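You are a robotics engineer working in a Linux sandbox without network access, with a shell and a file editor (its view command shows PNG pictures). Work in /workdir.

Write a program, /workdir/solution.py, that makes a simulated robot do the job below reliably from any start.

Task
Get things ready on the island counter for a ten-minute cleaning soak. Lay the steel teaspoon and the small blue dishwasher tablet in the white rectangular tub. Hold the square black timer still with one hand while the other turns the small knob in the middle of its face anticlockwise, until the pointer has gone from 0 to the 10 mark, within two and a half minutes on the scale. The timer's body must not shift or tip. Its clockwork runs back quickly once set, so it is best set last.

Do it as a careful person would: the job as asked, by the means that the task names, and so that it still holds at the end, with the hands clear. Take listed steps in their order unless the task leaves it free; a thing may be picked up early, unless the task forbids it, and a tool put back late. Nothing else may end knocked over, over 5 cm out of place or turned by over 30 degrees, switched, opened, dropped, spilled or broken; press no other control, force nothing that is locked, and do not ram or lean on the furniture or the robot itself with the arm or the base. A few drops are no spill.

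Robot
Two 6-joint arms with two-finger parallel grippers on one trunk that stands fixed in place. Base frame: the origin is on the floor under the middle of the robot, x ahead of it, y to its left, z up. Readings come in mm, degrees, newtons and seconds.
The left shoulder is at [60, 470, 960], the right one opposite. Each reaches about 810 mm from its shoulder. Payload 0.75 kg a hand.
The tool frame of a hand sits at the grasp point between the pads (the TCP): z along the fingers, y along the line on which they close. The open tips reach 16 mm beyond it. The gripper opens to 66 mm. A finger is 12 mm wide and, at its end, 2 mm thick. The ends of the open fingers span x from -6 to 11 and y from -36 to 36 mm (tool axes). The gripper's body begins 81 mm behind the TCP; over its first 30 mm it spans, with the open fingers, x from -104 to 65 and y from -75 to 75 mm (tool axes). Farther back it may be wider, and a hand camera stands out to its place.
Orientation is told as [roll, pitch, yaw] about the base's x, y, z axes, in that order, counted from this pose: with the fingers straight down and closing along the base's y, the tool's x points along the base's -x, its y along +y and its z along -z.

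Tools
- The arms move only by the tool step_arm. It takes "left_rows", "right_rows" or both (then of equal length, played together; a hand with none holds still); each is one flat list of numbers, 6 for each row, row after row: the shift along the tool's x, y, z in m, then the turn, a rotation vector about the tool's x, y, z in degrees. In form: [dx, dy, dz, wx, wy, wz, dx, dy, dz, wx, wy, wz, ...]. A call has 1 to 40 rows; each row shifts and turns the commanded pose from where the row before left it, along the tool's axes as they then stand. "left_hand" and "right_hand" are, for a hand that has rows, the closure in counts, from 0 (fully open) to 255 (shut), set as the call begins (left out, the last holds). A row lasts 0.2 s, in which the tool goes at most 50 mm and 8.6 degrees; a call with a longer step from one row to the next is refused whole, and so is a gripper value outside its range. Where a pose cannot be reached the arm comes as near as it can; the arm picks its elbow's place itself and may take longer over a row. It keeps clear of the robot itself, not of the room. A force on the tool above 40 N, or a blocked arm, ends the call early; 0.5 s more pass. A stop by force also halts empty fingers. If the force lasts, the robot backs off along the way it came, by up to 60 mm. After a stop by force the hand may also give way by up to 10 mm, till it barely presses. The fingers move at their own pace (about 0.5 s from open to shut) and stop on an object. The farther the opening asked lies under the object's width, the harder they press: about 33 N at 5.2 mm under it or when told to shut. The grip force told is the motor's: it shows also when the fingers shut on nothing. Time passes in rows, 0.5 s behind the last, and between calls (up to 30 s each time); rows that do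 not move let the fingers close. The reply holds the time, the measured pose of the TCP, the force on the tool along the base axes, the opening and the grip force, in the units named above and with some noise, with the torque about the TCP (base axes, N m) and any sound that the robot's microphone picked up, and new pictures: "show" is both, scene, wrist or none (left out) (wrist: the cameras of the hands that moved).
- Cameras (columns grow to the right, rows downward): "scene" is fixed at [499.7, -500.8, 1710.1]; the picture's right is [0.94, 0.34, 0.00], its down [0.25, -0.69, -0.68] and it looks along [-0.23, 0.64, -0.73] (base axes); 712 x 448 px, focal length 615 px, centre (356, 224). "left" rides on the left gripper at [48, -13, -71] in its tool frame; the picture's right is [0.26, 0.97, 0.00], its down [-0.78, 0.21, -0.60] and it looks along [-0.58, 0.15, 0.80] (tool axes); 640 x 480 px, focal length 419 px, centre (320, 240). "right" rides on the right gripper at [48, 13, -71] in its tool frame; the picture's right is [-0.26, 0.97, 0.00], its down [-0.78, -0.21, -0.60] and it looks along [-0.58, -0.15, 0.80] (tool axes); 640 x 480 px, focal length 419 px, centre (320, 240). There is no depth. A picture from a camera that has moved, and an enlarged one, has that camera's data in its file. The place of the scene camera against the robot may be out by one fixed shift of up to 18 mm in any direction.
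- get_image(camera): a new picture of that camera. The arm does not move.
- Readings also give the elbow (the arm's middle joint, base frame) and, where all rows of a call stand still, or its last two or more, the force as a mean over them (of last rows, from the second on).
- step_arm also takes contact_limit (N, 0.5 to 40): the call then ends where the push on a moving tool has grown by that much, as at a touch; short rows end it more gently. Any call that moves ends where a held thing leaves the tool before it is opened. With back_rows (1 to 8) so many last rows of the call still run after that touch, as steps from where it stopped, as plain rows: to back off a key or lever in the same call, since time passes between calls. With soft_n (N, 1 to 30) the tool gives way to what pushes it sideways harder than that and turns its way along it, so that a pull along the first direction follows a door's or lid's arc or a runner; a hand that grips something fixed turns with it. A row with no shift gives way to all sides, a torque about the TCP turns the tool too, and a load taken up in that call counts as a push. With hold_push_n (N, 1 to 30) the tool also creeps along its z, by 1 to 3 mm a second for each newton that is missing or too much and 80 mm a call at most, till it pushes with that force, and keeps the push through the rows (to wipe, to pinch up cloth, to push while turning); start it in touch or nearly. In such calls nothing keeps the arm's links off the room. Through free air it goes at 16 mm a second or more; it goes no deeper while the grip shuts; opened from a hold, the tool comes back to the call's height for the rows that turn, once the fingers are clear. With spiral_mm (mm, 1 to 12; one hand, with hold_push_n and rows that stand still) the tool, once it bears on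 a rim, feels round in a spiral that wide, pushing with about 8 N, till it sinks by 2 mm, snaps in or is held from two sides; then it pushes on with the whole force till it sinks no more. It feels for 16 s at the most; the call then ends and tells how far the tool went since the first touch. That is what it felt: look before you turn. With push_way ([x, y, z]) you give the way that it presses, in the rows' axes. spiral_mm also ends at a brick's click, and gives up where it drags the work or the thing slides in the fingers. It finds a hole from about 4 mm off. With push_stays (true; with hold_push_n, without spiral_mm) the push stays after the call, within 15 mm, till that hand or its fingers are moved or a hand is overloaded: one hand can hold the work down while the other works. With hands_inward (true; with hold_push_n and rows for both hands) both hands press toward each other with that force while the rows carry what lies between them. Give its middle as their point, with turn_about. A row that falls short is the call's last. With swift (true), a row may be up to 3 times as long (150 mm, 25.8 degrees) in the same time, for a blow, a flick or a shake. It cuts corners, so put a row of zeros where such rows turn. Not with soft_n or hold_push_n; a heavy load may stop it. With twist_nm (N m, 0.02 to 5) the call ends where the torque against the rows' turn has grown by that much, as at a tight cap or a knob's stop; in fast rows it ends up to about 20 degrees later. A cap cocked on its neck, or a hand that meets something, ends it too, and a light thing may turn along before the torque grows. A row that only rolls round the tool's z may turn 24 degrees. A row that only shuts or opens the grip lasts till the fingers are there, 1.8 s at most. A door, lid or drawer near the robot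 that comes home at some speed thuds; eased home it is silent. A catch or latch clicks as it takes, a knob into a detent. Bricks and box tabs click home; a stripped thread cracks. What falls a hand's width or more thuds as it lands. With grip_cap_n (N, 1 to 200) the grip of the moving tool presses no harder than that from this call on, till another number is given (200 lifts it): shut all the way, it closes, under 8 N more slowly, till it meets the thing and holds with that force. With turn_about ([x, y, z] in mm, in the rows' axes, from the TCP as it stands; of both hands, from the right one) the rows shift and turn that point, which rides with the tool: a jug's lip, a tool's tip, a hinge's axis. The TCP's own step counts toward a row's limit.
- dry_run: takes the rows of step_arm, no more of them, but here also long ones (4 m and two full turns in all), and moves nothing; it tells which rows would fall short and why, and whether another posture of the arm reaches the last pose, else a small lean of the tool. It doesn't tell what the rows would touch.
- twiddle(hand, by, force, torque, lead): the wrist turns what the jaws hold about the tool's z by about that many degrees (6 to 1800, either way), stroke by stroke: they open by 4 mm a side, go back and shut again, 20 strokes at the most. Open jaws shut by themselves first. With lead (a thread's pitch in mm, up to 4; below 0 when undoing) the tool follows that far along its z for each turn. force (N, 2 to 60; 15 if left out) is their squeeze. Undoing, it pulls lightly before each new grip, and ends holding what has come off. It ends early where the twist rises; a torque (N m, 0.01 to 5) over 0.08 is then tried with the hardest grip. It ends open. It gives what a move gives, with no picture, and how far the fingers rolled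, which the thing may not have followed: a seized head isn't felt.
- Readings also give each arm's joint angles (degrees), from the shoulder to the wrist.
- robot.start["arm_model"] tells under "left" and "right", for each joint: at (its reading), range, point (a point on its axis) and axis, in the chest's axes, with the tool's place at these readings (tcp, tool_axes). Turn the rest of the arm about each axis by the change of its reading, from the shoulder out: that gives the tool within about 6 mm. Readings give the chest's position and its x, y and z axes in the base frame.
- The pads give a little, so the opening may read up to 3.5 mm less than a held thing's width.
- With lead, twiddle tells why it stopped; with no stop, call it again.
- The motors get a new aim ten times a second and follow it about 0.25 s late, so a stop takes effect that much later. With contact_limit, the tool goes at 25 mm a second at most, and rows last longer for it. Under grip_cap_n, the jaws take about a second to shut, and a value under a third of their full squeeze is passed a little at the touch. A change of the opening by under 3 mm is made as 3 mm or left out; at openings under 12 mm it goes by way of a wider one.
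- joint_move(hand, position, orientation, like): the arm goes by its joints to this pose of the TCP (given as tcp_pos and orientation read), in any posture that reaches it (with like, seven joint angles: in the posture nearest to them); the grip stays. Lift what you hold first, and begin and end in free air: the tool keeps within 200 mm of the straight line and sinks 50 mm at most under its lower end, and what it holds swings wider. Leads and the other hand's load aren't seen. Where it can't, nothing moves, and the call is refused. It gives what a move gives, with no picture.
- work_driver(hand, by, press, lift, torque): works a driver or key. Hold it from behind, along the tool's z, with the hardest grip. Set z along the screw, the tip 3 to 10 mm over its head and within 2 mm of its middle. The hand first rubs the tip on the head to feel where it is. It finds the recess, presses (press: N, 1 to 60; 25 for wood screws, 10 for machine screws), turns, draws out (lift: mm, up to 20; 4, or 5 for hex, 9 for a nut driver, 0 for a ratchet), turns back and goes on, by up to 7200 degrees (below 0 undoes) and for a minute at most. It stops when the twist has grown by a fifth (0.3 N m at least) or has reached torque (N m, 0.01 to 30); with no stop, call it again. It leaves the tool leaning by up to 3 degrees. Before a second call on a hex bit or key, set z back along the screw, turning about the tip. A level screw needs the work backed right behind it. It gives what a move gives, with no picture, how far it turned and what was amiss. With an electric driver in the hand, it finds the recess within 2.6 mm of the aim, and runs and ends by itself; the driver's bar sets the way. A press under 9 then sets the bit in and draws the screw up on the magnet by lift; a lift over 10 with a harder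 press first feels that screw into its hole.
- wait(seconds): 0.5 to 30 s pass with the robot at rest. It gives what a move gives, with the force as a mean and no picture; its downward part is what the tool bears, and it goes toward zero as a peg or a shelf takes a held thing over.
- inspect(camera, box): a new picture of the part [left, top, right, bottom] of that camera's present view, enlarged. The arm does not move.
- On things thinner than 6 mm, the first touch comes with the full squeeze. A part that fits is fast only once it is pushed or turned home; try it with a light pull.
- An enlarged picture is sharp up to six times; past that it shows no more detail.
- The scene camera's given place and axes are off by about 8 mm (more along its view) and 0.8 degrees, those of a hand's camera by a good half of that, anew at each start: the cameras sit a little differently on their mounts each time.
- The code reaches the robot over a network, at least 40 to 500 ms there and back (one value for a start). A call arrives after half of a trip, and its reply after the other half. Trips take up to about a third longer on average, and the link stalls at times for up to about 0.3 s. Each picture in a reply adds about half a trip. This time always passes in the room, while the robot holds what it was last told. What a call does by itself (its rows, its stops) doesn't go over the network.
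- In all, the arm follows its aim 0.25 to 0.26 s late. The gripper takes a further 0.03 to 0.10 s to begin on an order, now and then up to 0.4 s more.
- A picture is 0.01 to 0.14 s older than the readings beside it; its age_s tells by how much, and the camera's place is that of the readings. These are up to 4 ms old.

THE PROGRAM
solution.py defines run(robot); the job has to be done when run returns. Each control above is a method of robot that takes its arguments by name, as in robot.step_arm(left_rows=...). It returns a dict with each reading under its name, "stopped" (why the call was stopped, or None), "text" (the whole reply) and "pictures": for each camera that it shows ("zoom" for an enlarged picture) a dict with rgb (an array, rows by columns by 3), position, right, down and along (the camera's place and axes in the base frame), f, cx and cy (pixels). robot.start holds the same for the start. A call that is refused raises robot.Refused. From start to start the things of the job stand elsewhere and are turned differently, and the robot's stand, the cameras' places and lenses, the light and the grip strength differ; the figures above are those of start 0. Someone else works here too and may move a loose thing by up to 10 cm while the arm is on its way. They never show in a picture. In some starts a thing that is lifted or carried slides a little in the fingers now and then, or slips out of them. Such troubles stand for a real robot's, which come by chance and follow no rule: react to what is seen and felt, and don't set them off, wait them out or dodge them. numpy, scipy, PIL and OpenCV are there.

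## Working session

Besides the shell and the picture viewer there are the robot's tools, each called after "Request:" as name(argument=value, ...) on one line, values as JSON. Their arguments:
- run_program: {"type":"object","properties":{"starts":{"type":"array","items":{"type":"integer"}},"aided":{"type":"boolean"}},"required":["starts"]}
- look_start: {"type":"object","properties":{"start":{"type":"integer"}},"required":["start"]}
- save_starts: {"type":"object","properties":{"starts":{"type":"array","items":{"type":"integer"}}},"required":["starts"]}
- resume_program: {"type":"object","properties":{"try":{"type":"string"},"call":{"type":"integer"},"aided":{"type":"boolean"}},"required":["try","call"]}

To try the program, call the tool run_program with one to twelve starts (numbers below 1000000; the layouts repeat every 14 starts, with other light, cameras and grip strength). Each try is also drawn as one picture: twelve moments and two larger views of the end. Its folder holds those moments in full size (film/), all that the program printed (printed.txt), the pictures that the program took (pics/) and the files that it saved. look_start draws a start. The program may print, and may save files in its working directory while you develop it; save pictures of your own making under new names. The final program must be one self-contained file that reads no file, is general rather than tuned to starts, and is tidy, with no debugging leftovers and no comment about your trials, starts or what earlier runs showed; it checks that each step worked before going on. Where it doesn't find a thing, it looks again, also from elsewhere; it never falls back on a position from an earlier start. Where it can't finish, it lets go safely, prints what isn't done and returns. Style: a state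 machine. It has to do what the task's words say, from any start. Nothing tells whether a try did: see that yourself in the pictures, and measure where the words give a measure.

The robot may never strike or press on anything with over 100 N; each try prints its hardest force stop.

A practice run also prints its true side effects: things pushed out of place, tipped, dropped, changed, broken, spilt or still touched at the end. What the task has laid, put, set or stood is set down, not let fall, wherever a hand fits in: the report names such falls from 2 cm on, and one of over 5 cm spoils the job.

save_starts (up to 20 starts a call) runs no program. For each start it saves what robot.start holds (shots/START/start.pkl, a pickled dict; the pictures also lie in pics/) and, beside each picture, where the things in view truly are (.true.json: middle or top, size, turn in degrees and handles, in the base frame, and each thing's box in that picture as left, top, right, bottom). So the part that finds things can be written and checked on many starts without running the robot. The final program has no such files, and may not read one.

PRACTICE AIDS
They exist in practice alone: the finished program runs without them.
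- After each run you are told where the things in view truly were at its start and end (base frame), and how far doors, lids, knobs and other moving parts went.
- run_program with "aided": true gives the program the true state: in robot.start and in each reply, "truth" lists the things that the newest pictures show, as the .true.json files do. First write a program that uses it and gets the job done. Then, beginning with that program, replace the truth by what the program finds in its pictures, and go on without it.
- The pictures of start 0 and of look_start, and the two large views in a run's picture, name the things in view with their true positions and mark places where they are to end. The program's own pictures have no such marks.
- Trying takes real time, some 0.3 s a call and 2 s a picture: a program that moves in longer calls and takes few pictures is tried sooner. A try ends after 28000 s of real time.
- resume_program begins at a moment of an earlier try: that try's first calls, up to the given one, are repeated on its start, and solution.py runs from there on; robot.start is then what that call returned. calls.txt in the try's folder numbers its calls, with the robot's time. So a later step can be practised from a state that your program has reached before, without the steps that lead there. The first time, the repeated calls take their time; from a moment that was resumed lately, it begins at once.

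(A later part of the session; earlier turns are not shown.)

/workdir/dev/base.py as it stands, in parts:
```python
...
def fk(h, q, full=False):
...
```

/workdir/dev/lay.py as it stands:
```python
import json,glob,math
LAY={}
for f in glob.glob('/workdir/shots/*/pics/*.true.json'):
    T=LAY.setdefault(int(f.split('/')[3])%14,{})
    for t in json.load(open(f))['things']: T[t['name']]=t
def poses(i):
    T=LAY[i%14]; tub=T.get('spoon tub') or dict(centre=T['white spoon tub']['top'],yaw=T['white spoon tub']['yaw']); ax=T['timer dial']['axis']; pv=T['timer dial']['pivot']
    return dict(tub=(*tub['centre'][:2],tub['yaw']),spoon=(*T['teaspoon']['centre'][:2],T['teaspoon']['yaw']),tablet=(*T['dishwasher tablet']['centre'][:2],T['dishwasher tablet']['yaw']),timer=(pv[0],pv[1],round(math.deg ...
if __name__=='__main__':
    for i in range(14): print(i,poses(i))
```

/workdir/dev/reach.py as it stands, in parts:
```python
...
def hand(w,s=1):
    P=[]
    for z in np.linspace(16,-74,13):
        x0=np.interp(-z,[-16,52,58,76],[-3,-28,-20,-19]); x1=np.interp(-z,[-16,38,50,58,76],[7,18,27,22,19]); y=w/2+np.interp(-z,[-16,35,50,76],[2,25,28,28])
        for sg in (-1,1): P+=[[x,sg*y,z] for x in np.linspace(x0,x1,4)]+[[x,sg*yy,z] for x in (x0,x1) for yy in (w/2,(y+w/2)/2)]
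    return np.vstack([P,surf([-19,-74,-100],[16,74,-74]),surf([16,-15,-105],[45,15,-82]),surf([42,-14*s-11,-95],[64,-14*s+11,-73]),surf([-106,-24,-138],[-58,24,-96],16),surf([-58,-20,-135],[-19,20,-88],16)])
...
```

View /workdir/my/p.png

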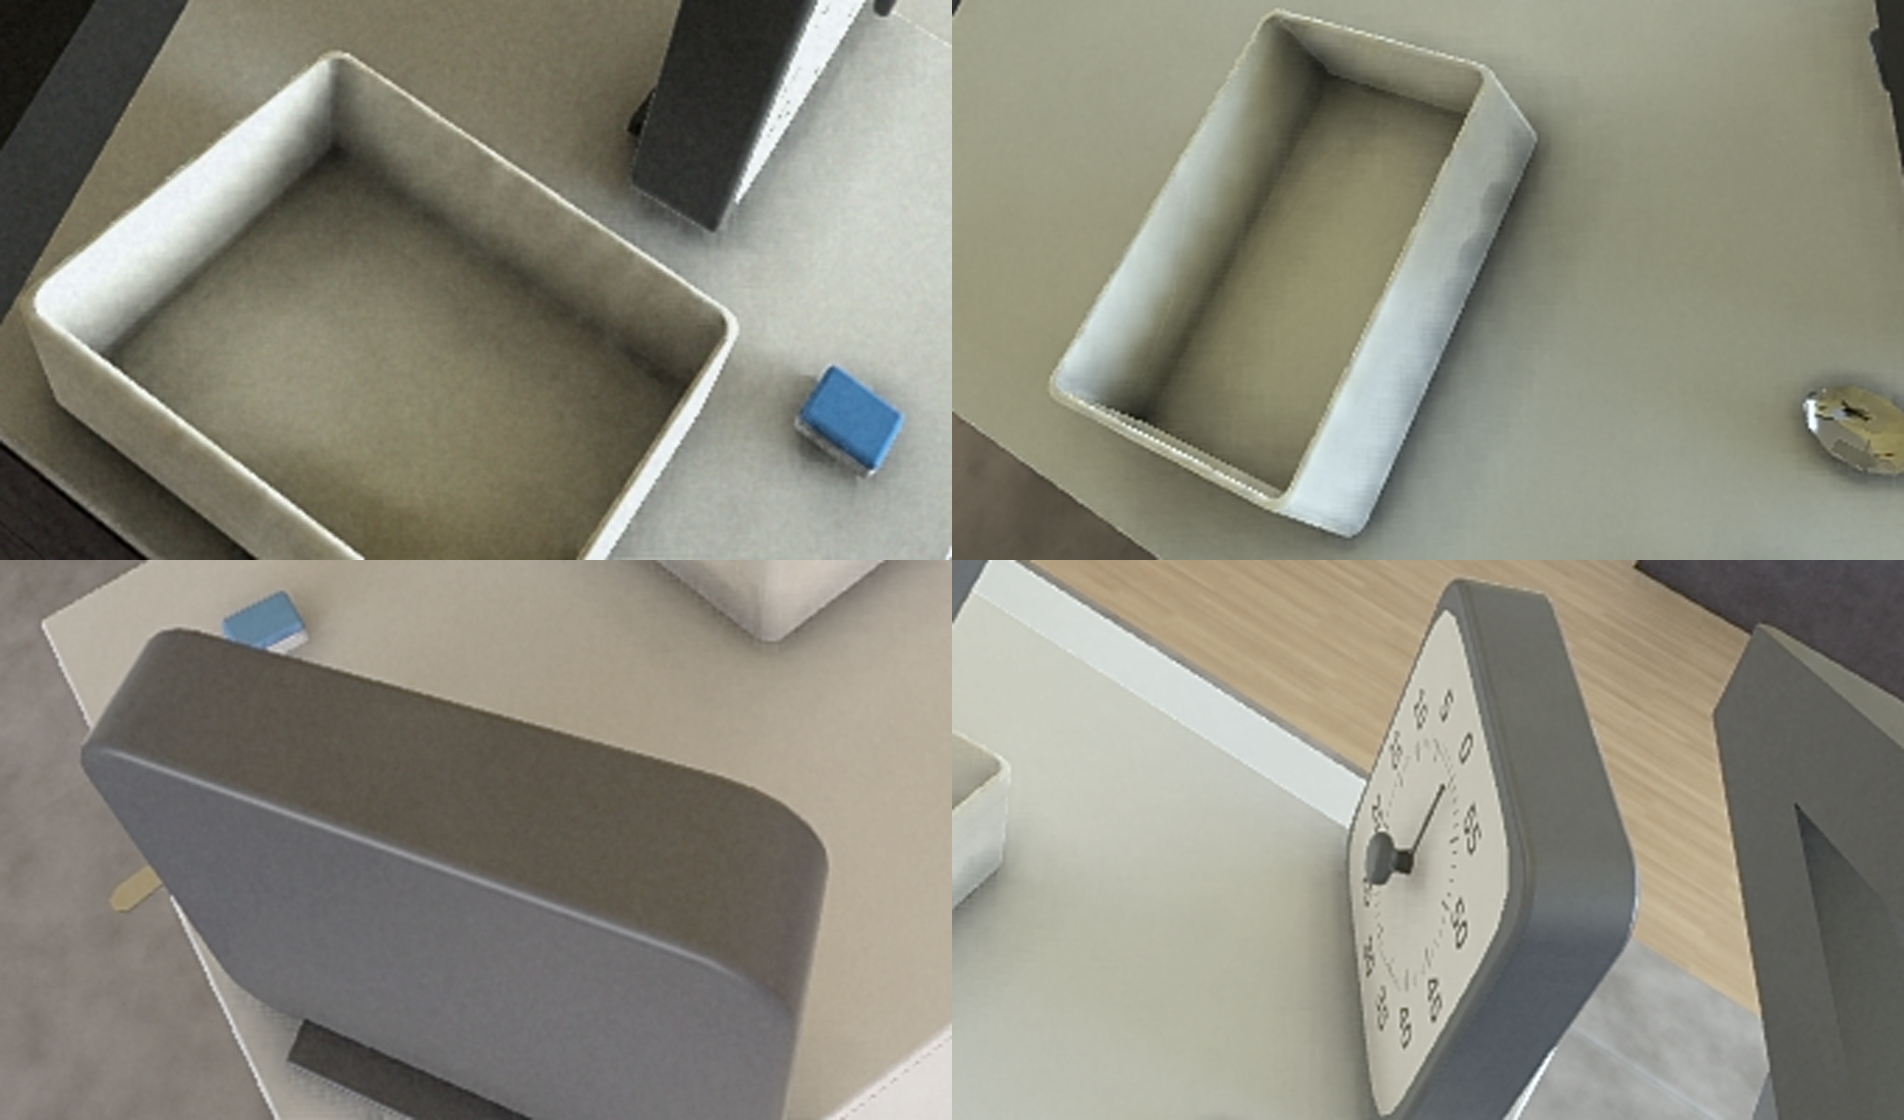

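```bash
mkdir -p /workdir/src; cd /workdir/src; cat > p1_geometry.py <<'EOF'
"""Lay the teaspoon and the dishwasher tablet in the tub, then set the timer to ten minutes.

Lengths are in mm and angles in degrees; poses are 4 x 4 matrices. The hand cameras find the
things by their edges, and the same edges calibrate the arms. The job itself is the state machine
`Job` at the end of the file.
"""
import copy
from collections import namedtuple

import cv2
import numpy as np
from scipy.spatial import cKDTree
from scipy.spatial.transform import Rotation

# ------------------------------------------------------------------------------------ geometry

X, Y, Z = np.eye(3)


def frame(rotation=np.eye(3), origin=(0, 0, 0)):
    rotation, origin = np.asarray(rotation, float), np.asarray(origin, float)
    pose = np.zeros(np.broadcast_shapes(rotation.shape[:-2], origin.shape[:-1]) + (4, 4))
    pose[..., :3, :3], pose[..., :3, 3], pose[..., 3, 3] = rotation, origin, 1
    return pose


def shift(x=0, y=0, z=0):
    return frame(origin=np.stack(np.broadcast_arrays(x, y, z), -1))


def spin(axis, degrees):
    """The pose that turns about a coordinate axis, given as 'x', 'y' or 'z'."""
    angle = np.radians(degrees)
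    i, j = {"x": (1, 2), "y": (2, 0), "z": (0, 1)}[axis]
    pose = np.tile(np.eye(4), np.shape(angle) + (1, 1))
    pose[..., i, i] = pose[..., j, j] = np.cos(angle)
    pose[..., j, i], pose[..., i, j] = np.sin(angle), -np.sin(angle)
    return pose


def undo(pose):
    back = np.swapaxes(pose[..., :3, :3], -1, -2)
    return frame(back, -(back @ pose[..., :3, 3:])[..., 0])


def carry(pose, points):
    """Points (..., n, 3) of a pose's own frame, told in the outer frame."""
    return points @ np.swapaxes(pose[..., :3, :3], -1, -2) + pose[..., None, :3, 3]


def length(vectors):
    return np.linalg.norm(vectors, axis=-1)


def unit(vectors):
    return vectors / (length(vectors)[..., None] + 1e-12)


def wrap(angle, period=360):
    return (angle + period / 2) % period - period / 2


def turn_vector(pose):
    return Rotation.from_matrix(pose[..., :3, :3]).as_rotvec(degrees=True)


def turn_matrix(vector):
    return Rotation.from_rotvec(vector, degrees=True).as_matrix()


def blend(start, end, fractions):
    """Poses on the straight way from one pose to another."""
    step, part = undo(start) @ end, np.asarray(fractions, float)[:, None]
    return start @ frame(turn_matrix(part * turn_vector(step)), part * step[:3, 3])


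# ---------------------------------------------------------------------------------- kinematics

SIDE = {"left": 1, "right": -1}
OTHER = {"left": "right", "right": "left"}
SHOULDER = {hand: np.array([60.0, 470.0 * side, 960.0]) for hand, side in SIDE.items()}
UPPER_ARM, FOREARM, HAND, BEND = 305.85, 300.0, 199.8, 11.227
POINTING_DOWN = spin("y", 180)
FULL_OPENING = 66.0


def forward(hand, joints):
    """The tool's pose for joints (waist, shoulder, elbow, forearm roll, wrist pitch, wrist roll)."""
    q, side = np.moveaxis(np.asarray(joints, float), -1, 0), SIDE[hand]
    return (frame(origin=SHOULDER[hand]) @ spin("z", -side * q[0]) @ spin("y", q[1] + BEND)
            @ shift(z=UPPER_ARM) @ spin("y", q[2] - BEND) @ shift(z=FOREARM)
            @ spin("z", -side * q[3]) @ spin("y", q[4]) @ spin("z", -side * q[5]) @ shift(z=HAND))


def inverse(hand, pose):
    """Joints for a pose; out of reach, the elbow's angle goes on falling below a straight arm's."""
    side = SIDE[hand]
    wrist = pose[..., :3, 3] - HAND * pose[..., :3, 2] - SHOULDER[hand]
    cosine = (length(wrist) ** 2 - UPPER_ARM ** 2 - FOREARM ** 2) / (2 * UPPER_ARM * FOREARM)
    fold = np.arccos(np.clip(cosine, -1, 1))
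    lean = (np.arctan2(length(wrist[..., :2]), wrist[..., 2])
            - np.arctan2(FOREARM * np.sin(fold), UPPER_ARM + FOREARM * np.cos(fold)))
    waist = np.arctan2(wrist[..., 1], wrist[..., 0])
    m = spin("y", -np.degrees(lean + fold)) @ spin("z", -np.degrees(waist)) @ pose
    joints = np.degrees(np.stack([
        -side * waist, lean, fold - np.maximum(cosine - 1, 0),
        -side * np.arctan2(m[..., 1, 2], m[..., 0, 2]), np.arccos(np.clip(m[..., 2, 2], -1, 1)),
        -side * np.arctan2(m[..., 2, 1], -m[..., 2, 0])], -1))
    return joints + [0, -BEND, BEND, 0, 0, 0]


def elbow_place(hand, joints):
    q = np.moveaxis(np.asarray(joints, float), -1, 0)
    return SHOULDER[hand] + UPPER_ARM * (spin("z", -SIDE[hand] * q[0]) @ spin("y", q[1] + BEND))[..., :3, 2]


def camera_mount(hand):
    """The hand camera's nominal pose in the tool's frame; its axes are right, down and along."""
    side = SIDE[hand]
    right, along = unit(np.array([[0.2614 * side, 0.9652, 0], [-0.5755, 0.1559 * side, 0.8028]]))
    return frame(np.column_stack([right, np.cross(along, right), along]), [48.3, -13 * side, -71])


EOF
cat > p2_shapes.py <<'EOF'
# -------------------------------------------------------------------------------------- shapes
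# Each thing's own frame lies under its middle, on the counter. The timer faces along its x, and
# the spoon's bowl points along its x.

COUNTER = 950.0
TUB = np.array([190.0, 130.0, 68.0])
TUB_WALL, TUB_CORNER = 4.0, 10.0
TABLET = np.array([36.0, 26.0, 16.0])
TIMER_SIDE, TIMER_DEPTH, TIMER_CORNER = 196.0, 46.0, 24.0
KNOB_RADIUS, KNOB_BACK, KNOB_FRONT = 12.0, 9.0, 19.0
DIAL = frame(np.column_stack([Y, Z, X]), [TIMER_DEPTH / 2, 0, TIMER_SIDE / 2])  # z out of the face
SPOON = np.array([  # along the spoon: x, half width, height
    [-68.5, 0, 2], [-67, 3, 2], [-62, 5.2, 2.5], [-40, 4.4, 5], [-15, 3.3, 9], [10, 2.7, 12],
    [21, 3, 10], [26, 7, 8.5], [34, 11.8, 8], [45, 13.5, 8], [56, 11.3, 8], [65, 5.8, 8], [68.5, 0, 8]])
FINGER_TIP = 17.5

# An edge is a row: point, tangent, the normals of the two faces that meet there (the second is zero
# for a painted edge), the radius of its rounding, and its look.
POINT, TANGENT, FACE_A, FACE_B, RADIUS, LOOK = slice(0, 3), slice(3, 6), slice(6, 9), slice(9, 12), 12, 13
DARKER, EITHER, BRIGHTER, LINE = range(4)


def edge(start, end, face_a, face_b=None, radius=0.0, look=EITHER, pitch=6.0):
    """Probes along a straight edge; seen from `face_a`, its inside lies to the right of its way."""
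    start, end = np.asarray(start, float), np.asarray(end, float)
    count = max(1, round(length(end - start) / pitch))
    tangent = unit(end - start)
    if face_b is None:
        face_b = np.zeros(3)
    elif tangent @ np.cross(face_a, face_b) < 0:
        tangent = -tangent
    return np.array([np.r_[start + (end - start) * (k + 0.5) / count, -tangent * (not face_b.any()) + tangent * face_b.any(),
                           face_a, face_b, radius, look] for k in range(count)])


def ring(width, depth, corner, z):
    """A closed rounded rectangle, anticlockwise."""
    points = []
    for k, (sx, sy) in enumerate([(1, 1), (-1, 1), (-1, -1), (1, -1)]):
        for angle in np.radians(90 * k + np.linspace(0, 90, 2 + int(corner // 5))):
            points.append([sx * (width / 2 - corner) + corner * np.cos(angle),
                           sy * (depth / 2 - corner) + corner * np.sin(angle), z])
    return np.array(points + points[:1])


def rim(points, cap, outwards, radius, look, pitch):
    """The edge between a flat cap and the walls that stand along an anticlockwise ring."""
    return np.vstack([edge(a, b, cap, outwards * unit(np.cross(b - a, Z)), radius, look, pitch)
                      for a, b in zip(points, points[1:]) if length(b - a) > 0.1])


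def box_edges(width, depth, low, high, corner, bevel, look, pitch):
    inner = width - 2 * bevel, depth - 2 * bevel, corner - bevel
    edges = [rim(ring(*inner, high - bevel), Z, 1, bevel, look, pitch),
             rim(ring(*inner, low + bevel), -Z, 1, bevel, look, pitch)]
    for sx in (-1, 1):
        for sy in (-1, 1):
            x, y = sx * (width / 2 - corner), sy * (depth / 2 - corner)
            edges.append(edge([x, y, low + bevel], [x, y, high - bevel], sx * X, sy * Y, corner, look, pitch))
    return np.vstack(edges)


def painted(points, look, pitch):
    """The outline of a patch that faces up, given anticlockwise."""
    return np.vstack([edge(a, b, Z, None, 0, look, pitch) for a, b in zip(points, points[1:])])


def placed(pose, edges):
    edges = edges.copy()
    edges[:, POINT] = carry(pose, edges[:, POINT])
    for part in (TANGENT, FACE_A, FACE_B):
        edges[:, part] = edges[:, part] @ pose[:3, :3].T
    return edges


def timer_edges():
    angles = np.radians(np.arange(17) * 22.5)
    circle = np.column_stack([np.cos(angles), np.sin(angles), 0 * angles]).round(9)
    marks = [edge(way * 47.5, way * 55, Z, None, 0, LINE, 4) for way in spin("z", np.arange(1, 12) * 30)[:, :3, 1]]
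    return placed(DIAL, np.vstack([
        box_edges(TIMER_SIDE, TIMER_SIDE, -TIMER_DEPTH, 0, TIMER_CORNER, 3, DARKER, 8),
        painted(88 * np.sign(circle) * np.abs(circle) ** 0.3, BRIGHTER, 8), *marks]))


def tub_edges():
    half = TUB_WALL / 2
    lip = ring(TUB[0] - TUB_WALL, TUB[1] - TUB_WALL, TUB_CORNER - half, TUB[2] - half)
    return np.vstack([box_edges(*TUB[:2], 0, TUB[2], TUB_CORNER, half, EITHER, 6), rim(lip, Z, -1, half, EITHER, 6)])


def spoon_edges():
    return painted(np.vstack([SPOON * [1, -1, 1], SPOON[-2::-1]]), EITHER, 4)


def finger_edges(opening):
    edges = []
    for side in (-1, 1):
        corners = np.array([[14.4, 17.2, -18], [7, 1.7, 18], [7, 0, 18], [-3, 0, 18], [-20, 4.7, -30]])
        corners = ((corners + [0, opening / 2, 0]) * [1, side, 1])
        facing = unit(np.array([1, -0.3 * side, -0.5]))
        edges += [edge(*corners[k:k + 2][::-side], facing, None, 0, DARKER, pitch) for k, pitch in ((0, 3), (2, 1.5), (3, 3))]
    return np.vstack(edges)


EDGES = {"timer": timer_edges(), "tub": tub_edges(), "spoon": spoon_edges(),
         "tablet": box_edges(*TABLET[:2], TABLET[2] / 2, TABLET[2], 3, 1, BRIGHTER, 2.5)}
HULLS = {"timer": carry(DIAL, np.vstack([ring(TIMER_SIDE, TIMER_SIDE, TIMER_CORNER, z) for z in (0, -TIMER_DEPTH)])),
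         "tub": np.vstack([ring(*TUB[:2], TUB_CORNER, z) for z in (0, TUB[2])])}
SYMMETRY = {"timer": 360, "tub": 180, "spoon": 360, "tablet": 180}


def lying(place, rest=0.0):
    """The pose of a thing at place = (x, y, yaw) that rests so high above the counter."""
    place = np.asarray(place, float)
    return shift(place[..., 0], place[..., 1], COUNTER + rest) @ spin("z", place[..., 2])


EOF
python - <<'EOF'
import re
s=open('/workdir/src/p2_shapes.py').read()
old=s[s.index('def edge('):s.index('def ring(')]
new='''def edge(start, end, face_a, face_b=None, radius=0.0, look=EITHER, pitch=6.0):
    """Probes along a straight edge; seen from `face_a`, a painted one has its inside on its left."""
    start, end = np.asarray(start, float), np.asarray(end, float)
    count = max(1, round(length(end - start) / pitch))
    if face_b is None:
        face_b, tangent = np.zeros(3), unit(end - start)
    else:
        tangent = np.cross(face_a, face_b)
    return np.array([np.r_[start + (end - start) * (k + 0.5) / count, tangent, face_a, face_b, radius, look]
                     for k in range(count)])


'''
open('/workdir/src/p2_shapes.py','w').write(s.replace(old,new))
EOF
```

```text
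(no output)
```

```bash
cd /workdir/src; sed -i 's/\[::-side\], facing/[::side], facing/' p2_shapes.py; cat > p3_vision.py <<'EOF'
# -------------------------------------------------------------------------------------- vision

FAINTEST = {"timer": 0.06, "tub": 0.015, "spoon": 0.025, "tablet": 0.03, "fingers": 0.03}  # edge contrast
WAYS = 16


def sample(image, pixels):
    flat = (pixels - 0.5).astype(np.float32).reshape(len(pixels), -1, 2)
    values = cv2.remap(image, flat[..., 0], flat[..., 1], cv2.INTER_LINEAR, borderMode=cv2.BORDER_REPLICATE)
    return values.reshape(pixels.shape[:-1] + (-1,))


class View:
    """A hand camera's picture with the readings that belong to it."""

    def __init__(self, hand, picture, joints, opening):
        self.hand, self.joints, self.opening = hand, joints, opening
        self.rgb = picture["rgb"].astype(np.float32)
        self.focal, self.centre = float(picture["f"]), np.array([picture["cx"], picture["cy"]], float)
        self.size = np.array(self.rgb.shape[1::-1])
        self.scale = cv2.GaussianBlur(self.rgb.mean(2), (0, 0), 2.5) + 25

    def signal(self, name):
        if name == "tablet":
            return self.rgb[..., 2:] - self.rgb[..., :1]
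        if name in ("tub", "spoon"):
            return self.rgb / np.float32(np.sqrt(3))
        return self.rgb.mean(2, keepdims=True)

    def pixels(self, points):
        """Where points of the camera's frame show."""
        return self.centre + self.focal * points[..., :2] / np.maximum(points[..., 2:], 5)

    def free_of(self, solids, margin=4):
        """A mask of the picture outside some convex solids, given as points of the camera's frame."""
        mask = np.ones(self.rgb.shape[:2], np.uint8)
        for solid in solids:
            ahead = solid[solid[:, 2] > 10]
            if len(ahead) > 2:
                cv2.fillConvexPoly(mask, cv2.convexHull(self.pixels(ahead).round().astype(np.int32)), 0)
        return cv2.erode(mask, np.ones((2 * margin + 1,) * 2, np.uint8), borderValue=0)

    def shows(self, mask, points):
        """Which points of the camera's frame lie in the mask."""
        column, row = np.moveaxis(np.clip(self.pixels(points), 0, self.size - 1).astype(int), -1, 0)
        return (mask[row, column] > 0) & (points[..., 2] > 10)


class EdgeMatcher:
    """Scores many guesses at once by how well a thing's edges would lie on those of a picture."""

    def __init__(self, view, name, edges, mask, zoom=1.0):
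        def resized(image):
            return cv2.resize(image, None, fx=zoom, fy=zoom, interpolation=cv2.INTER_AREA)

        edges = edges[edges[:, LOOK] != LINE]
        self.edges = edges[np.linspace(0, len(edges) - 1, min(len(edges), 130)).astype(int)].astype(np.float32)
        self.focal, self.centre = view.focal * zoom, view.centre * zoom
        self.mask, scale = resized(mask), resized(view.scale)
        signal = cv2.GaussianBlur(resized(view.signal(name)), (0, 0), 0.8)
        gx, gy = (np.atleast_3d(cv2.Sobel(signal, -1, *order, scale=0.125)) for order in ((1, 0), (0, 1)))
        xx, xy, yy = (gx * gx).sum(2), (gx * gy).sum(2), (gy * gy).sum(2)
        total = xx + yy + (FAINTEST[name] * scale) ** 2
        self.responses = []
        for angle in np.arange(WAYS) * 2 * np.pi / WAYS:
            c, s = float(np.cos(angle)), float(np.sin(angle))
            response = ((c * c * xx + 2 * c * s * xy + s * s * yy) / total) ** 2 * self.mask
            self.responses.append(response if gx.shape[2] > 1 else response * (c * gx + s * gy > 0)[..., 0])
        self.tables = {}

    def table(self, slack):
        if slack not in self.tables:
            disc = cv2.getStructuringElement(cv2.MORPH_ELLIPSE, (2 * slack + 1,) * 2)
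            spread = np.array([cv2.blur(cv2.dilate(r, disc), (slack | 1,) * 2) for r in self.responses])
            table = (spread - 0.5 * spread.mean(0) - 0.15) * self.mask
            self.tables[slack] = np.pad(table, ((0, 0), (1, 1), (1, 1))).astype(np.float32)
        return self.tables[slack]

    def score(self, poses, slack):
        """`poses` are poses of the thing in the camera's frame; `slack` is in pixels."""
        table, e = self.table(slack), self.edges
        poses, eyes = poses.astype(np.float32), undo(poses)[:, :3, 3].astype(np.float32)
        points = e[:, POINT] + e[:, RADIUS, None] * unit(e[:, FACE_A] + e[:, FACE_B])
        lifted = np.vstack([points.T, np.ones(len(e), np.float32)])
        front_a, front_b = (eyes @ e[:, face].T > (points * e[:, face]).sum(1) for face in (FACE_A, FACE_B))
        gain = np.float32(self.focal) / np.maximum(poses[:, 2] @ lifted, 5)
        column, row = (np.clip(poses[:, k] @ lifted * gain + np.float32(self.centre[k] + 1), 0,
                               table.shape[2 - k] - 1).astype(np.int32) for k in (0, 1))
        lines = np.hstack([np.cross(points, e[:, TANGENT]), e[:, TANGENT]]).T
        nx, ny = (np.hstack([poses[:, k, :3], np.cross(eyes, poses[:, k, :3])]) @ lines for k in (0, 1))
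        way = (np.arctan2(ny, nx) * np.float32(WAYS / 2 / np.pi) + np.float32(WAYS + 0.5)).astype(np.int32)
        way = (way + WAYS // 2 * (front_b != (e[:, LOOK] == BRIGHTER))) % WAYS
        return (table.ravel()[(way * table.shape[1] + row) * table.shape[2] + column] * (front_a != front_b)).sum(1)


def best_guesses(score, low, high, step, rng, count=4):
    """A few well separated peaks of score(guesses, slack), sought from coarse to fine."""
    low, high, step = (np.asarray(v, float) for v in (low, high, step))
    axes = [np.linspace(a, b, 1 + int(np.ceil((b - a) / d))) for a, b, d in zip(low, high, step)]
    guesses = np.stack(np.meshgrid(*axes), -1).reshape(-1, len(step))
    for slack, keep, spread in ((7, 150, 0.5), (4, 100, 0.3), (2, 50, 0.15), (2, 1000, 0)):
        scores = np.concatenate([score(guesses[k:k + 1000], slack) for k in range(0, len(guesses), 1000)])
        best = guesses[np.argsort(-scores)[:keep]]
        guesses = np.vstack([best, (best + spread * step * rng.normal(size=(20,) + best.shape)).reshape(-1, len(step))])
    peaks = []
    for guess in best:
        if len(peaks) < count and all(np.abs((guess - peak) / step).max() > 1.5 for peak in peaks):
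            peaks.append(guess)
    return peaks


def outline(edges, pose):
    """The edge points that show from a camera, their outward normals in its picture, and their looks."""
    rays = edges[:, POINT] - undo(pose)[:3, 3]
    front_a, front_b = ((rays * edges[:, face]).sum(1) < 0 for face in (FACE_A, FACE_B))
    normals = unit(np.cross(rays, edges[:, TANGENT])) * np.where(front_a, 1, -1)[:, None]
    shown = front_a != front_b
    points = edges[:, POINT] + edges[:, RADIUS, None] * normals
    return points[shown], unit(normals[shown] @ pose[:2, :3].T), edges[shown, LOOK]


def edge_offsets(view, name, signal, pixels, normals, looks, reach):
    """How far along its normal each edge lies from where it is expected, and whether it is there."""
    steps = np.arange(-reach - 2.5, reach + 2.6, 0.5)
    across = normals[:, ::-1] * [1, -1]
    profile = sample(signal, pixels[:, None, None] + steps[:, None, None] * normals[:, None, None]
                     + np.array([-1.5, 0, 1.5])[:, None] * across[:, None, None]).mean(2)
    slope = (profile[:, 6:-2] - profile[:, 2:-6]) / 2
    groove = (profile[:, 8:] + profile[:, :-8])[..., 0] / 2 - profile[:, 4:-4, 0]
    looks = looks[:, None]
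    strength = np.select([looks == DARKER, looks == BRIGHTER, looks == LINE],
                         [slope[..., 0], -slope[..., 0], groove], length(slope))
    before, here, after = strength[:, :-2], strength[:, 1:-1], strength[:, 2:]
    steps = steps[5:-5]
    merit = here * (here >= before) * (here >= after) * np.exp(-(steps / reach) ** 2)
    at = np.arange(len(merit)), merit.argmax(1)
    offsets = steps[at[1]] + 0.25 * (before[at] - after[at]) / np.minimum(before[at] - 2 * here[at] + after[at], -1e-6)
    return offsets, (merit[at] > 0) & (here[at] > FAINTEST[name] * sample(view.scale, pixels)[:, 0])


# ---------------------------------------------------------------------------------- estimation

# An arm's errors: joint offsets and the shoulder's shift, the same again for the part that changes
# with the posture, and the camera's shift and turn on its mount.
STEADY, PASSING, MOUNT = slice(0, 9), slice(9, 18), slice(18, 24)
ARM_SPREAD = np.r_[0.5, 0.5, 0.5, 2, 2, 2, 8, 8, 8, [0.07] * 3, [0.12] * 3, [0.6] * 3, [4] * 3, [0.25] * 3]
SLOTS = {"left": np.arange(24), "right": np.arange(24, 48), "fingers": np.arange(0),
         **{name: 48 + 3 * k + np.arange(3) for k, name in enumerate(EDGES)}}
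Fit = namedtuple("Fit", "belief hits probes surprise")


class Belief:
    """A Kalman filter over the errors of both arms and the places (x, y, yaw) of the things."""

    def __init__(self):
        self.state = np.zeros(48 + 3 * len(EDGES))
        self.cover = np.diag(np.r_[ARM_SPREAD, ARM_SPREAD, np.ones(3 * len(EDGES))] ** 2)
        self.rest = {}  # height above the counter of each thing whose place is known
        self.last_joints = {hand: np.zeros(6) for hand in SIDE}

    def place(self, name):
        return self.state[SLOTS[name]].copy()

    def pose(self, name):
        return lying(self.place(name), self.rest[name])

    def assume(self, name, place, rest=0.0, spread=15.0):
        """Forget what is known of a thing, and take it to be about here."""
        slots = SLOTS[name]
        self.state[slots], self.rest[name] = place, rest
        self.cover[slots], self.cover[:, slots] = 0, 0
        self.cover[slots, slots] = spread ** 2

    def loosen(self, name, spread):
        self.cover[SLOTS[name], SLOTS[name]] += spread ** 2

    def move_on(self, view):
        """Let the posture's own share of an arm's errors fade with the way that the arm has gone."""
        kept = 0.95 * np.exp(-length(view.joints - self.last_joints[view.hand]) / 60)
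        slots = SLOTS[view.hand][PASSING]
        self.state[slots] *= kept
        self.cover[slots] *= kept
        self.cover[:, slots] *= kept
        self.cover[slots, slots] += (1 - kept ** 2) * ARM_SPREAD[PASSING] ** 2
        self.last_joints[view.hand] = view.joints

    def _errors(self, hand, state=None):
        arm = (self.state if state is None else state)[..., SLOTS[hand]]
        both = arm[..., STEADY] + arm[..., PASSING]
        return both[..., :6], both[..., 6:], arm[..., MOUNT]

    def tool(self, hand, joints, state=None):
        """Where the tool truly is at these joint readings."""
        offsets, moved, _ = self._errors(hand, state)
        return frame(origin=moved) @ forward(hand, joints + offsets)

    def joints(self, hand, pose):
        """The joint readings at which the tool truly has this pose."""
        offsets, moved, _ = self._errors(hand)
        return inverse(hand, frame(origin=-moved) @ pose) - offsets

    def mount(self, hand, state=None):
        error, nominal = self._errors(hand, state)[2], camera_mount(hand)
        return frame(turn_matrix(error[..., 3:]) @ nominal[:3, :3], nominal[:3, 3] + error[..., :3])

    def camera(self, view, state=None):
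        return self.tool(view.hand, view.joints, state) @ self.mount(view.hand, state)

    def seen_from(self, view, name, state):
        """The pose of a thing, or of the fingers, in the camera's frame."""
        if name == "fingers":
            return undo(self.mount(view.hand, state))
        return undo(self.camera(view, state)) @ lying(state[..., SLOTS[name]], self.rest[name])

    def fit(self, view, name, mask):
        """Pull the estimate onto a thing's edges in a picture. This belief stays as it is."""
        edges = finger_edges(view.opening) if name == "fingers" else EDGES[name]
        slots, state, signal = np.r_[SLOTS[view.hand], SLOTS[name]], self.state, view.signal(name)
        nudges = np.vstack([np.zeros(len(state)), np.eye(len(state))[slots] * 0.01])
        prior = self.cover[np.ix_(slots, slots)]
        for reach in (7, 4, 2.5, 2, 2):
            poses = self.seen_from(view, name, state + nudges)
            points, normals, looks = outline(edges, poses[0])
            shown = view.shows(mask, carry(poses[0], points))
            if shown.sum() < 12:
                return Fit(self, 0, shown.sum(), 0.0)
            points, normals, looks = carry(poses, points[shown]), normals[shown], looks[shown]
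            pixels = view.pixels(points)
            noise = np.hypot(0.7, 0.3 * view.focal / points[0, :, 2])
            reach *= np.median(noise) / 0.7
            offsets, found = edge_offsets(view, name, signal, pixels[0], normals, looks, reach)
            slopes = ((pixels[1:] - pixels[0]) * normals).sum(-1).T / 0.01
            wanted, misses = offsets + slopes @ (state - self.state)[slots], offsets
            for _ in range(4):
                weights = found / noise ** 2 / (1 + (3 * misses / reach) ** 2) ** 2
                weights /= max(1.0, found.sum() / 50)  # neighbouring probes share their errors
                information = slopes.T @ (slopes * weights[:, None])
                gain = self.cover[:, slots] @ np.linalg.inv(np.eye(len(slots)) + information @ prior)
                change = gain @ (slopes.T @ (weights * wanted))
                misses = wanted - slopes @ change[slots]
            state = self.state + change
        result = copy.deepcopy(self)
        result.state, cover = state, self.cover - gain @ information @ self.cover[slots]
        result.cover = (cover + cover.T) / 2
        self.debug = (pixels[0], normals, misses, found, noise, looks, shown)
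        return Fit(result, int((found & (np.abs(misses) < 1.2 * noise)).sum()), len(found),
                   float(change[slots] @ np.linalg.solve(prior, change[slots])))


EOF
cat > p4_eyes.py <<'EOF'
WORK_AREA = np.array([[250.0, -380.0], [830.0, 440.0]])
GRID = {"timer": (12, 12, 10), "tub": (12, 12, 10), "spoon": (10, 10, 12), "tablet": (9, 9, 30)}


def finger_solids(opening):
    """Both fingers as clouds of corner points in the tool's frame."""
    corners = np.array([[7, 0, 18], [-3, 0, 18], [7, 2, 18], [-29, 7, -54], [-20, 9, -75], [-20, 28, -75],
                        [-29, 28, -54], [18, 25, -36], [28, 28, -50], [28, 7, -52]], float)
    return [(corners + [0, opening / 2, 0]) * [1, side, 1] for side in (-1, 1)]


class Eyes:
    """Finds the things in the hand cameras' pictures and keeps the belief up to date."""

    def __init__(self):
        self.belief = Belief()
        self.rng = np.random.default_rng(0)

    def calibrate_mount(self, views):
        """Place a camera on its mount by the open fingers, which stay sharp in the mean of its views."""
        view = copy.copy(views[0])
        view.rgb = np.mean([v.rgb for v in views], 0)
        view.scale = np.mean([v.scale for v in views], 0)
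        mask, nominal = view.free_of([]), camera_mount(view.hand)
        matcher = EdgeMatcher(view, "fingers", finger_edges(view.opening), mask, 0.5)
        guesses = best_guesses(lambda g, slack: matcher.score(undo(frame(origin=g) @ nominal), slack),
                               [-12] * 3, [12] * 3, [2, 2, 3], self.rng, 2)
        fits = []
        for guess in guesses:
            trial = copy.deepcopy(self.belief)
            trial.state[SLOTS[view.hand][MOUNT][:3]] = guess
            fits.append(trial.fit(view, "fingers", mask))
        best = max(fits, key=lambda fit: fit.hits)
        self.belief = best.belief
        return best

    def mask(self, view, name):
        """The part of a picture in which nothing that is known hides this thing."""
        belief = self.belief
        camera = belief.camera(view)
        solids = [carry(undo(belief.mount(view.hand)), finger) for finger in finger_solids(view.opening)]

        def distance(thing):
            return length(belief.place(thing)[:2] - camera[:2, 3]) if thing in belief.rest else np.inf

        for other, hull in HULLS.items():
            if other != name and other in belief.rest and (name not in HULLS or distance(other) < distance(name)):
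                solids.append(carry(undo(camera) @ belief.pose(other), hull))
        return view.free_of(solids)

    def guesses(self, views, name, low, high, rest=0.0):
        scorers = []
        for view in views:
            camera = self.belief.camera(view)
            zoom = min(1.0, 1.3 * (camera[2, 3] - COUNTER) / view.focal)
            scorers.append((EdgeMatcher(view, name, EDGES[name], self.mask(view, name), zoom), undo(camera)))

        def score(places, slack):
            poses = lying(places, rest)
            return sum(matcher.score(back @ poses, slack) for matcher, back in scorers)

        return best_guesses(score, low, high, GRID[name], self.rng)
EOF
cat > /workdir/dev/lib.py <<'EOF'
import glob,pickle,sys,time
def source(parts='p*'): return ''.join(open(f).read() for f in sorted(glob.glob(f'/workdir/src/{parts}.py')))
exec(compile(source(),'all.py','exec'))
open('/workdir/dev/all.py','w').write(source())
np.set_printoptions(precision=1, suppress=True, linewidth=200)
from lay import poses as _poses
def truth(s):
    t=_poses(s); x,y,a=t['timer']; t['timer']=(x-23*np.cos(np.radians(a)),y-23*np.sin(np.radians(a)),a); return {k:np.array(v,float) for k,v in t.items()}
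def load(s): return pickle.load(open(sorted(glob.glob(f'/workdir/runs/*_start{s}/log.pkl'))[-1],'rb'))
def qread(r,h): return np.delete(np.array(r[h+'_joint angles'],float),2)
def survey(s):
    return [View(t[5:],r['pictures'][t[5:]],qread(r,t[5:]),66.) for t,_,r in load(s) if t.startswith('view_') and r['pictures']]
def draw(im,dbg,k=1):
    px,n,m,f,noise=dbg[:5]
    for p,mm,ff,nn in zip(px,m,f,noise):
        cv2.circle(im,(int(p[0]*k*16),int(p[1]*k*16)),20,(0,255,0) if ff and abs(mm)<1.2*nn else (0,0,255),-1,cv2.LINE_AA,4)
def bgr(v): return np.ascontiguousarray(v.rgb[:,:,::-1].astype(np.uint8))
def sheet(ims,cols=4,w=480,name='p'):
    ims=[cv2.resize(i,(w,w*3//4),interpolation=cv2.INTER_AREA) for i in ims]
    while len(ims)%cols: ims.append(ims[0]*0)
    cv2.imwrite(f'/workdir/my/{name}.png',np.vstack([np.hstack(ims[k:k+cols]) for k in range(0,len(ims),cols)]))
EOF
cd /workdir/dev; cat > t1.py <<'EOF'
from lib import *
import base
q=np.array([40,-15,65,-34,113,-93.])
for h in SIDE:
    T=forward(h,q); p,R=base.fk(h,q); print(np.abs(T[:3,3]-p).max(),np.abs(T[:3,:3]-R).max(),inverse(h,T))
print({k:len(v) for k,v in EDGES.items()})
for s in map(int,sys.argv[1:]):
    V=survey(s); E=Eyes(); ims=[]; tr=truth(s)
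    for h in SIDE:
        f=E.calibrate_mount([v for v in V if v.hand==h]); print(s,h,f[1:],E.belief.state[SLOTS[h][MOUNT]])
    for v in V:
        im=bgr(v); im[E.mask(v,'timer')==0]//=2; ims.append(im)
        for name in ('timer','tub'):
            t=time.time(); G=E.guesses([v],name,[*WORK_AREA[0],0],[*WORK_AREA[1],SYMMETRY[name]-10]); t1=time.time()-t
            F=[]
            for g in G:
                b=copy.deepcopy(E.belief); b.assume(name,g); f=b.fit(v,name,E.mask(v,name)); F.append((f,getattr(b,'debug',None)))
            F.sort(key=lambda f:-(f[0].hits-.4*f[0].probes)); f,d=F[0]
            e=f.belief.place(name)-tr[name]; e[2]=wrap(e[2],SYMMETRY[name])
            print(v.hand[0],name,f'{t1:.1f}s',e,[(f.hits,int(f.probes),round(f.surprise)) for f,_ in F])
            if d: draw(im,d)
sheet(ims)
EOF
python t1.py 141
```

```text
0.0 1.1102230246251565e-16 [ 40. -15.  65. -34. 113. -93.]
0.0 1.1102230246251565e-16 [ 40. -15.  65. -34. 113. -93.]
{'timer': 306, 'tub': 344, 'spoon': 76, 'tablet': 96}
141 left (68, 73, 1.1105539298581935) [-0.4  4.2 -4.7  0.  -0.1 -0.2]
141 right (67, 67, 0.44808362739478386) [-2.  -4.9  9.8  0.1  0.1 -0. ]
l timer 0.6s [-143.6  172.4  -34.7] [(48, 95, 0), (38, 84, 0), (42, 106, 0), (47, 202, 1)]
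l tub 0.6s [-288.7  142.9   -6.4] [(92, 171, 2)]
l timer 0.8s [12.4 -7.   1.5] [(160, 204, 3)]
l tub 0.6s [-246.1 -123.1   -4.2] [(72, 171, 0), (65, 154, 1), (70, 172, 1), (45, 131, 1)]
l timer 1.1s [ 22.3 -23.   -1. ] [(23, 32, 5), (22, 36, 0), (22, 36, 0), (22, 37, 0)]
l tub 0.9s [ 10.7 -12.6   1.4] [(127, 153, 5)]
l timer 0.7s [ 26.6 -29.4  -1.1] [(98, 156, 1), (65, 75, 1)]
l tub 0.4s [ 8.7 -6.4  0.3] [(165, 171, 5)]
r timer 0.6s [ 5.9 -2.7  3.5] [(26, 51, 1), (21, 51, 0), (9, 46, 0), (66, 189, 3)]
r tub 1.3s [-262.8 -193.6   -5.2] [(80, 160, 0), (59, 171, 2), (58, 171, 0)]
r timer 1.2s [116.  484.4 132.5] [(53, 102, 1), (92, 204, 0), (92, 204, 1), (90, 204, 0)]
r tub 0.5s [-0.7 -2.6  0. ] [(123, 124, 1)]
r timer 1.0s [184.2 554.   67.9] [(37, 69, 0), (37, 70, 0), (41, 102, 1), (38, 102, 1)]
r tub 0.7s [-0.3 -1.3 -0.8] [(146, 171, 0)]
r timer 1.1s [ 1.3 -1.7 -0.7] [(58, 72, 1), (67, 148, 1)]
r tub 1.0s [ 4.7 -4.1 -0.7] [(166, 171, 0)]
```

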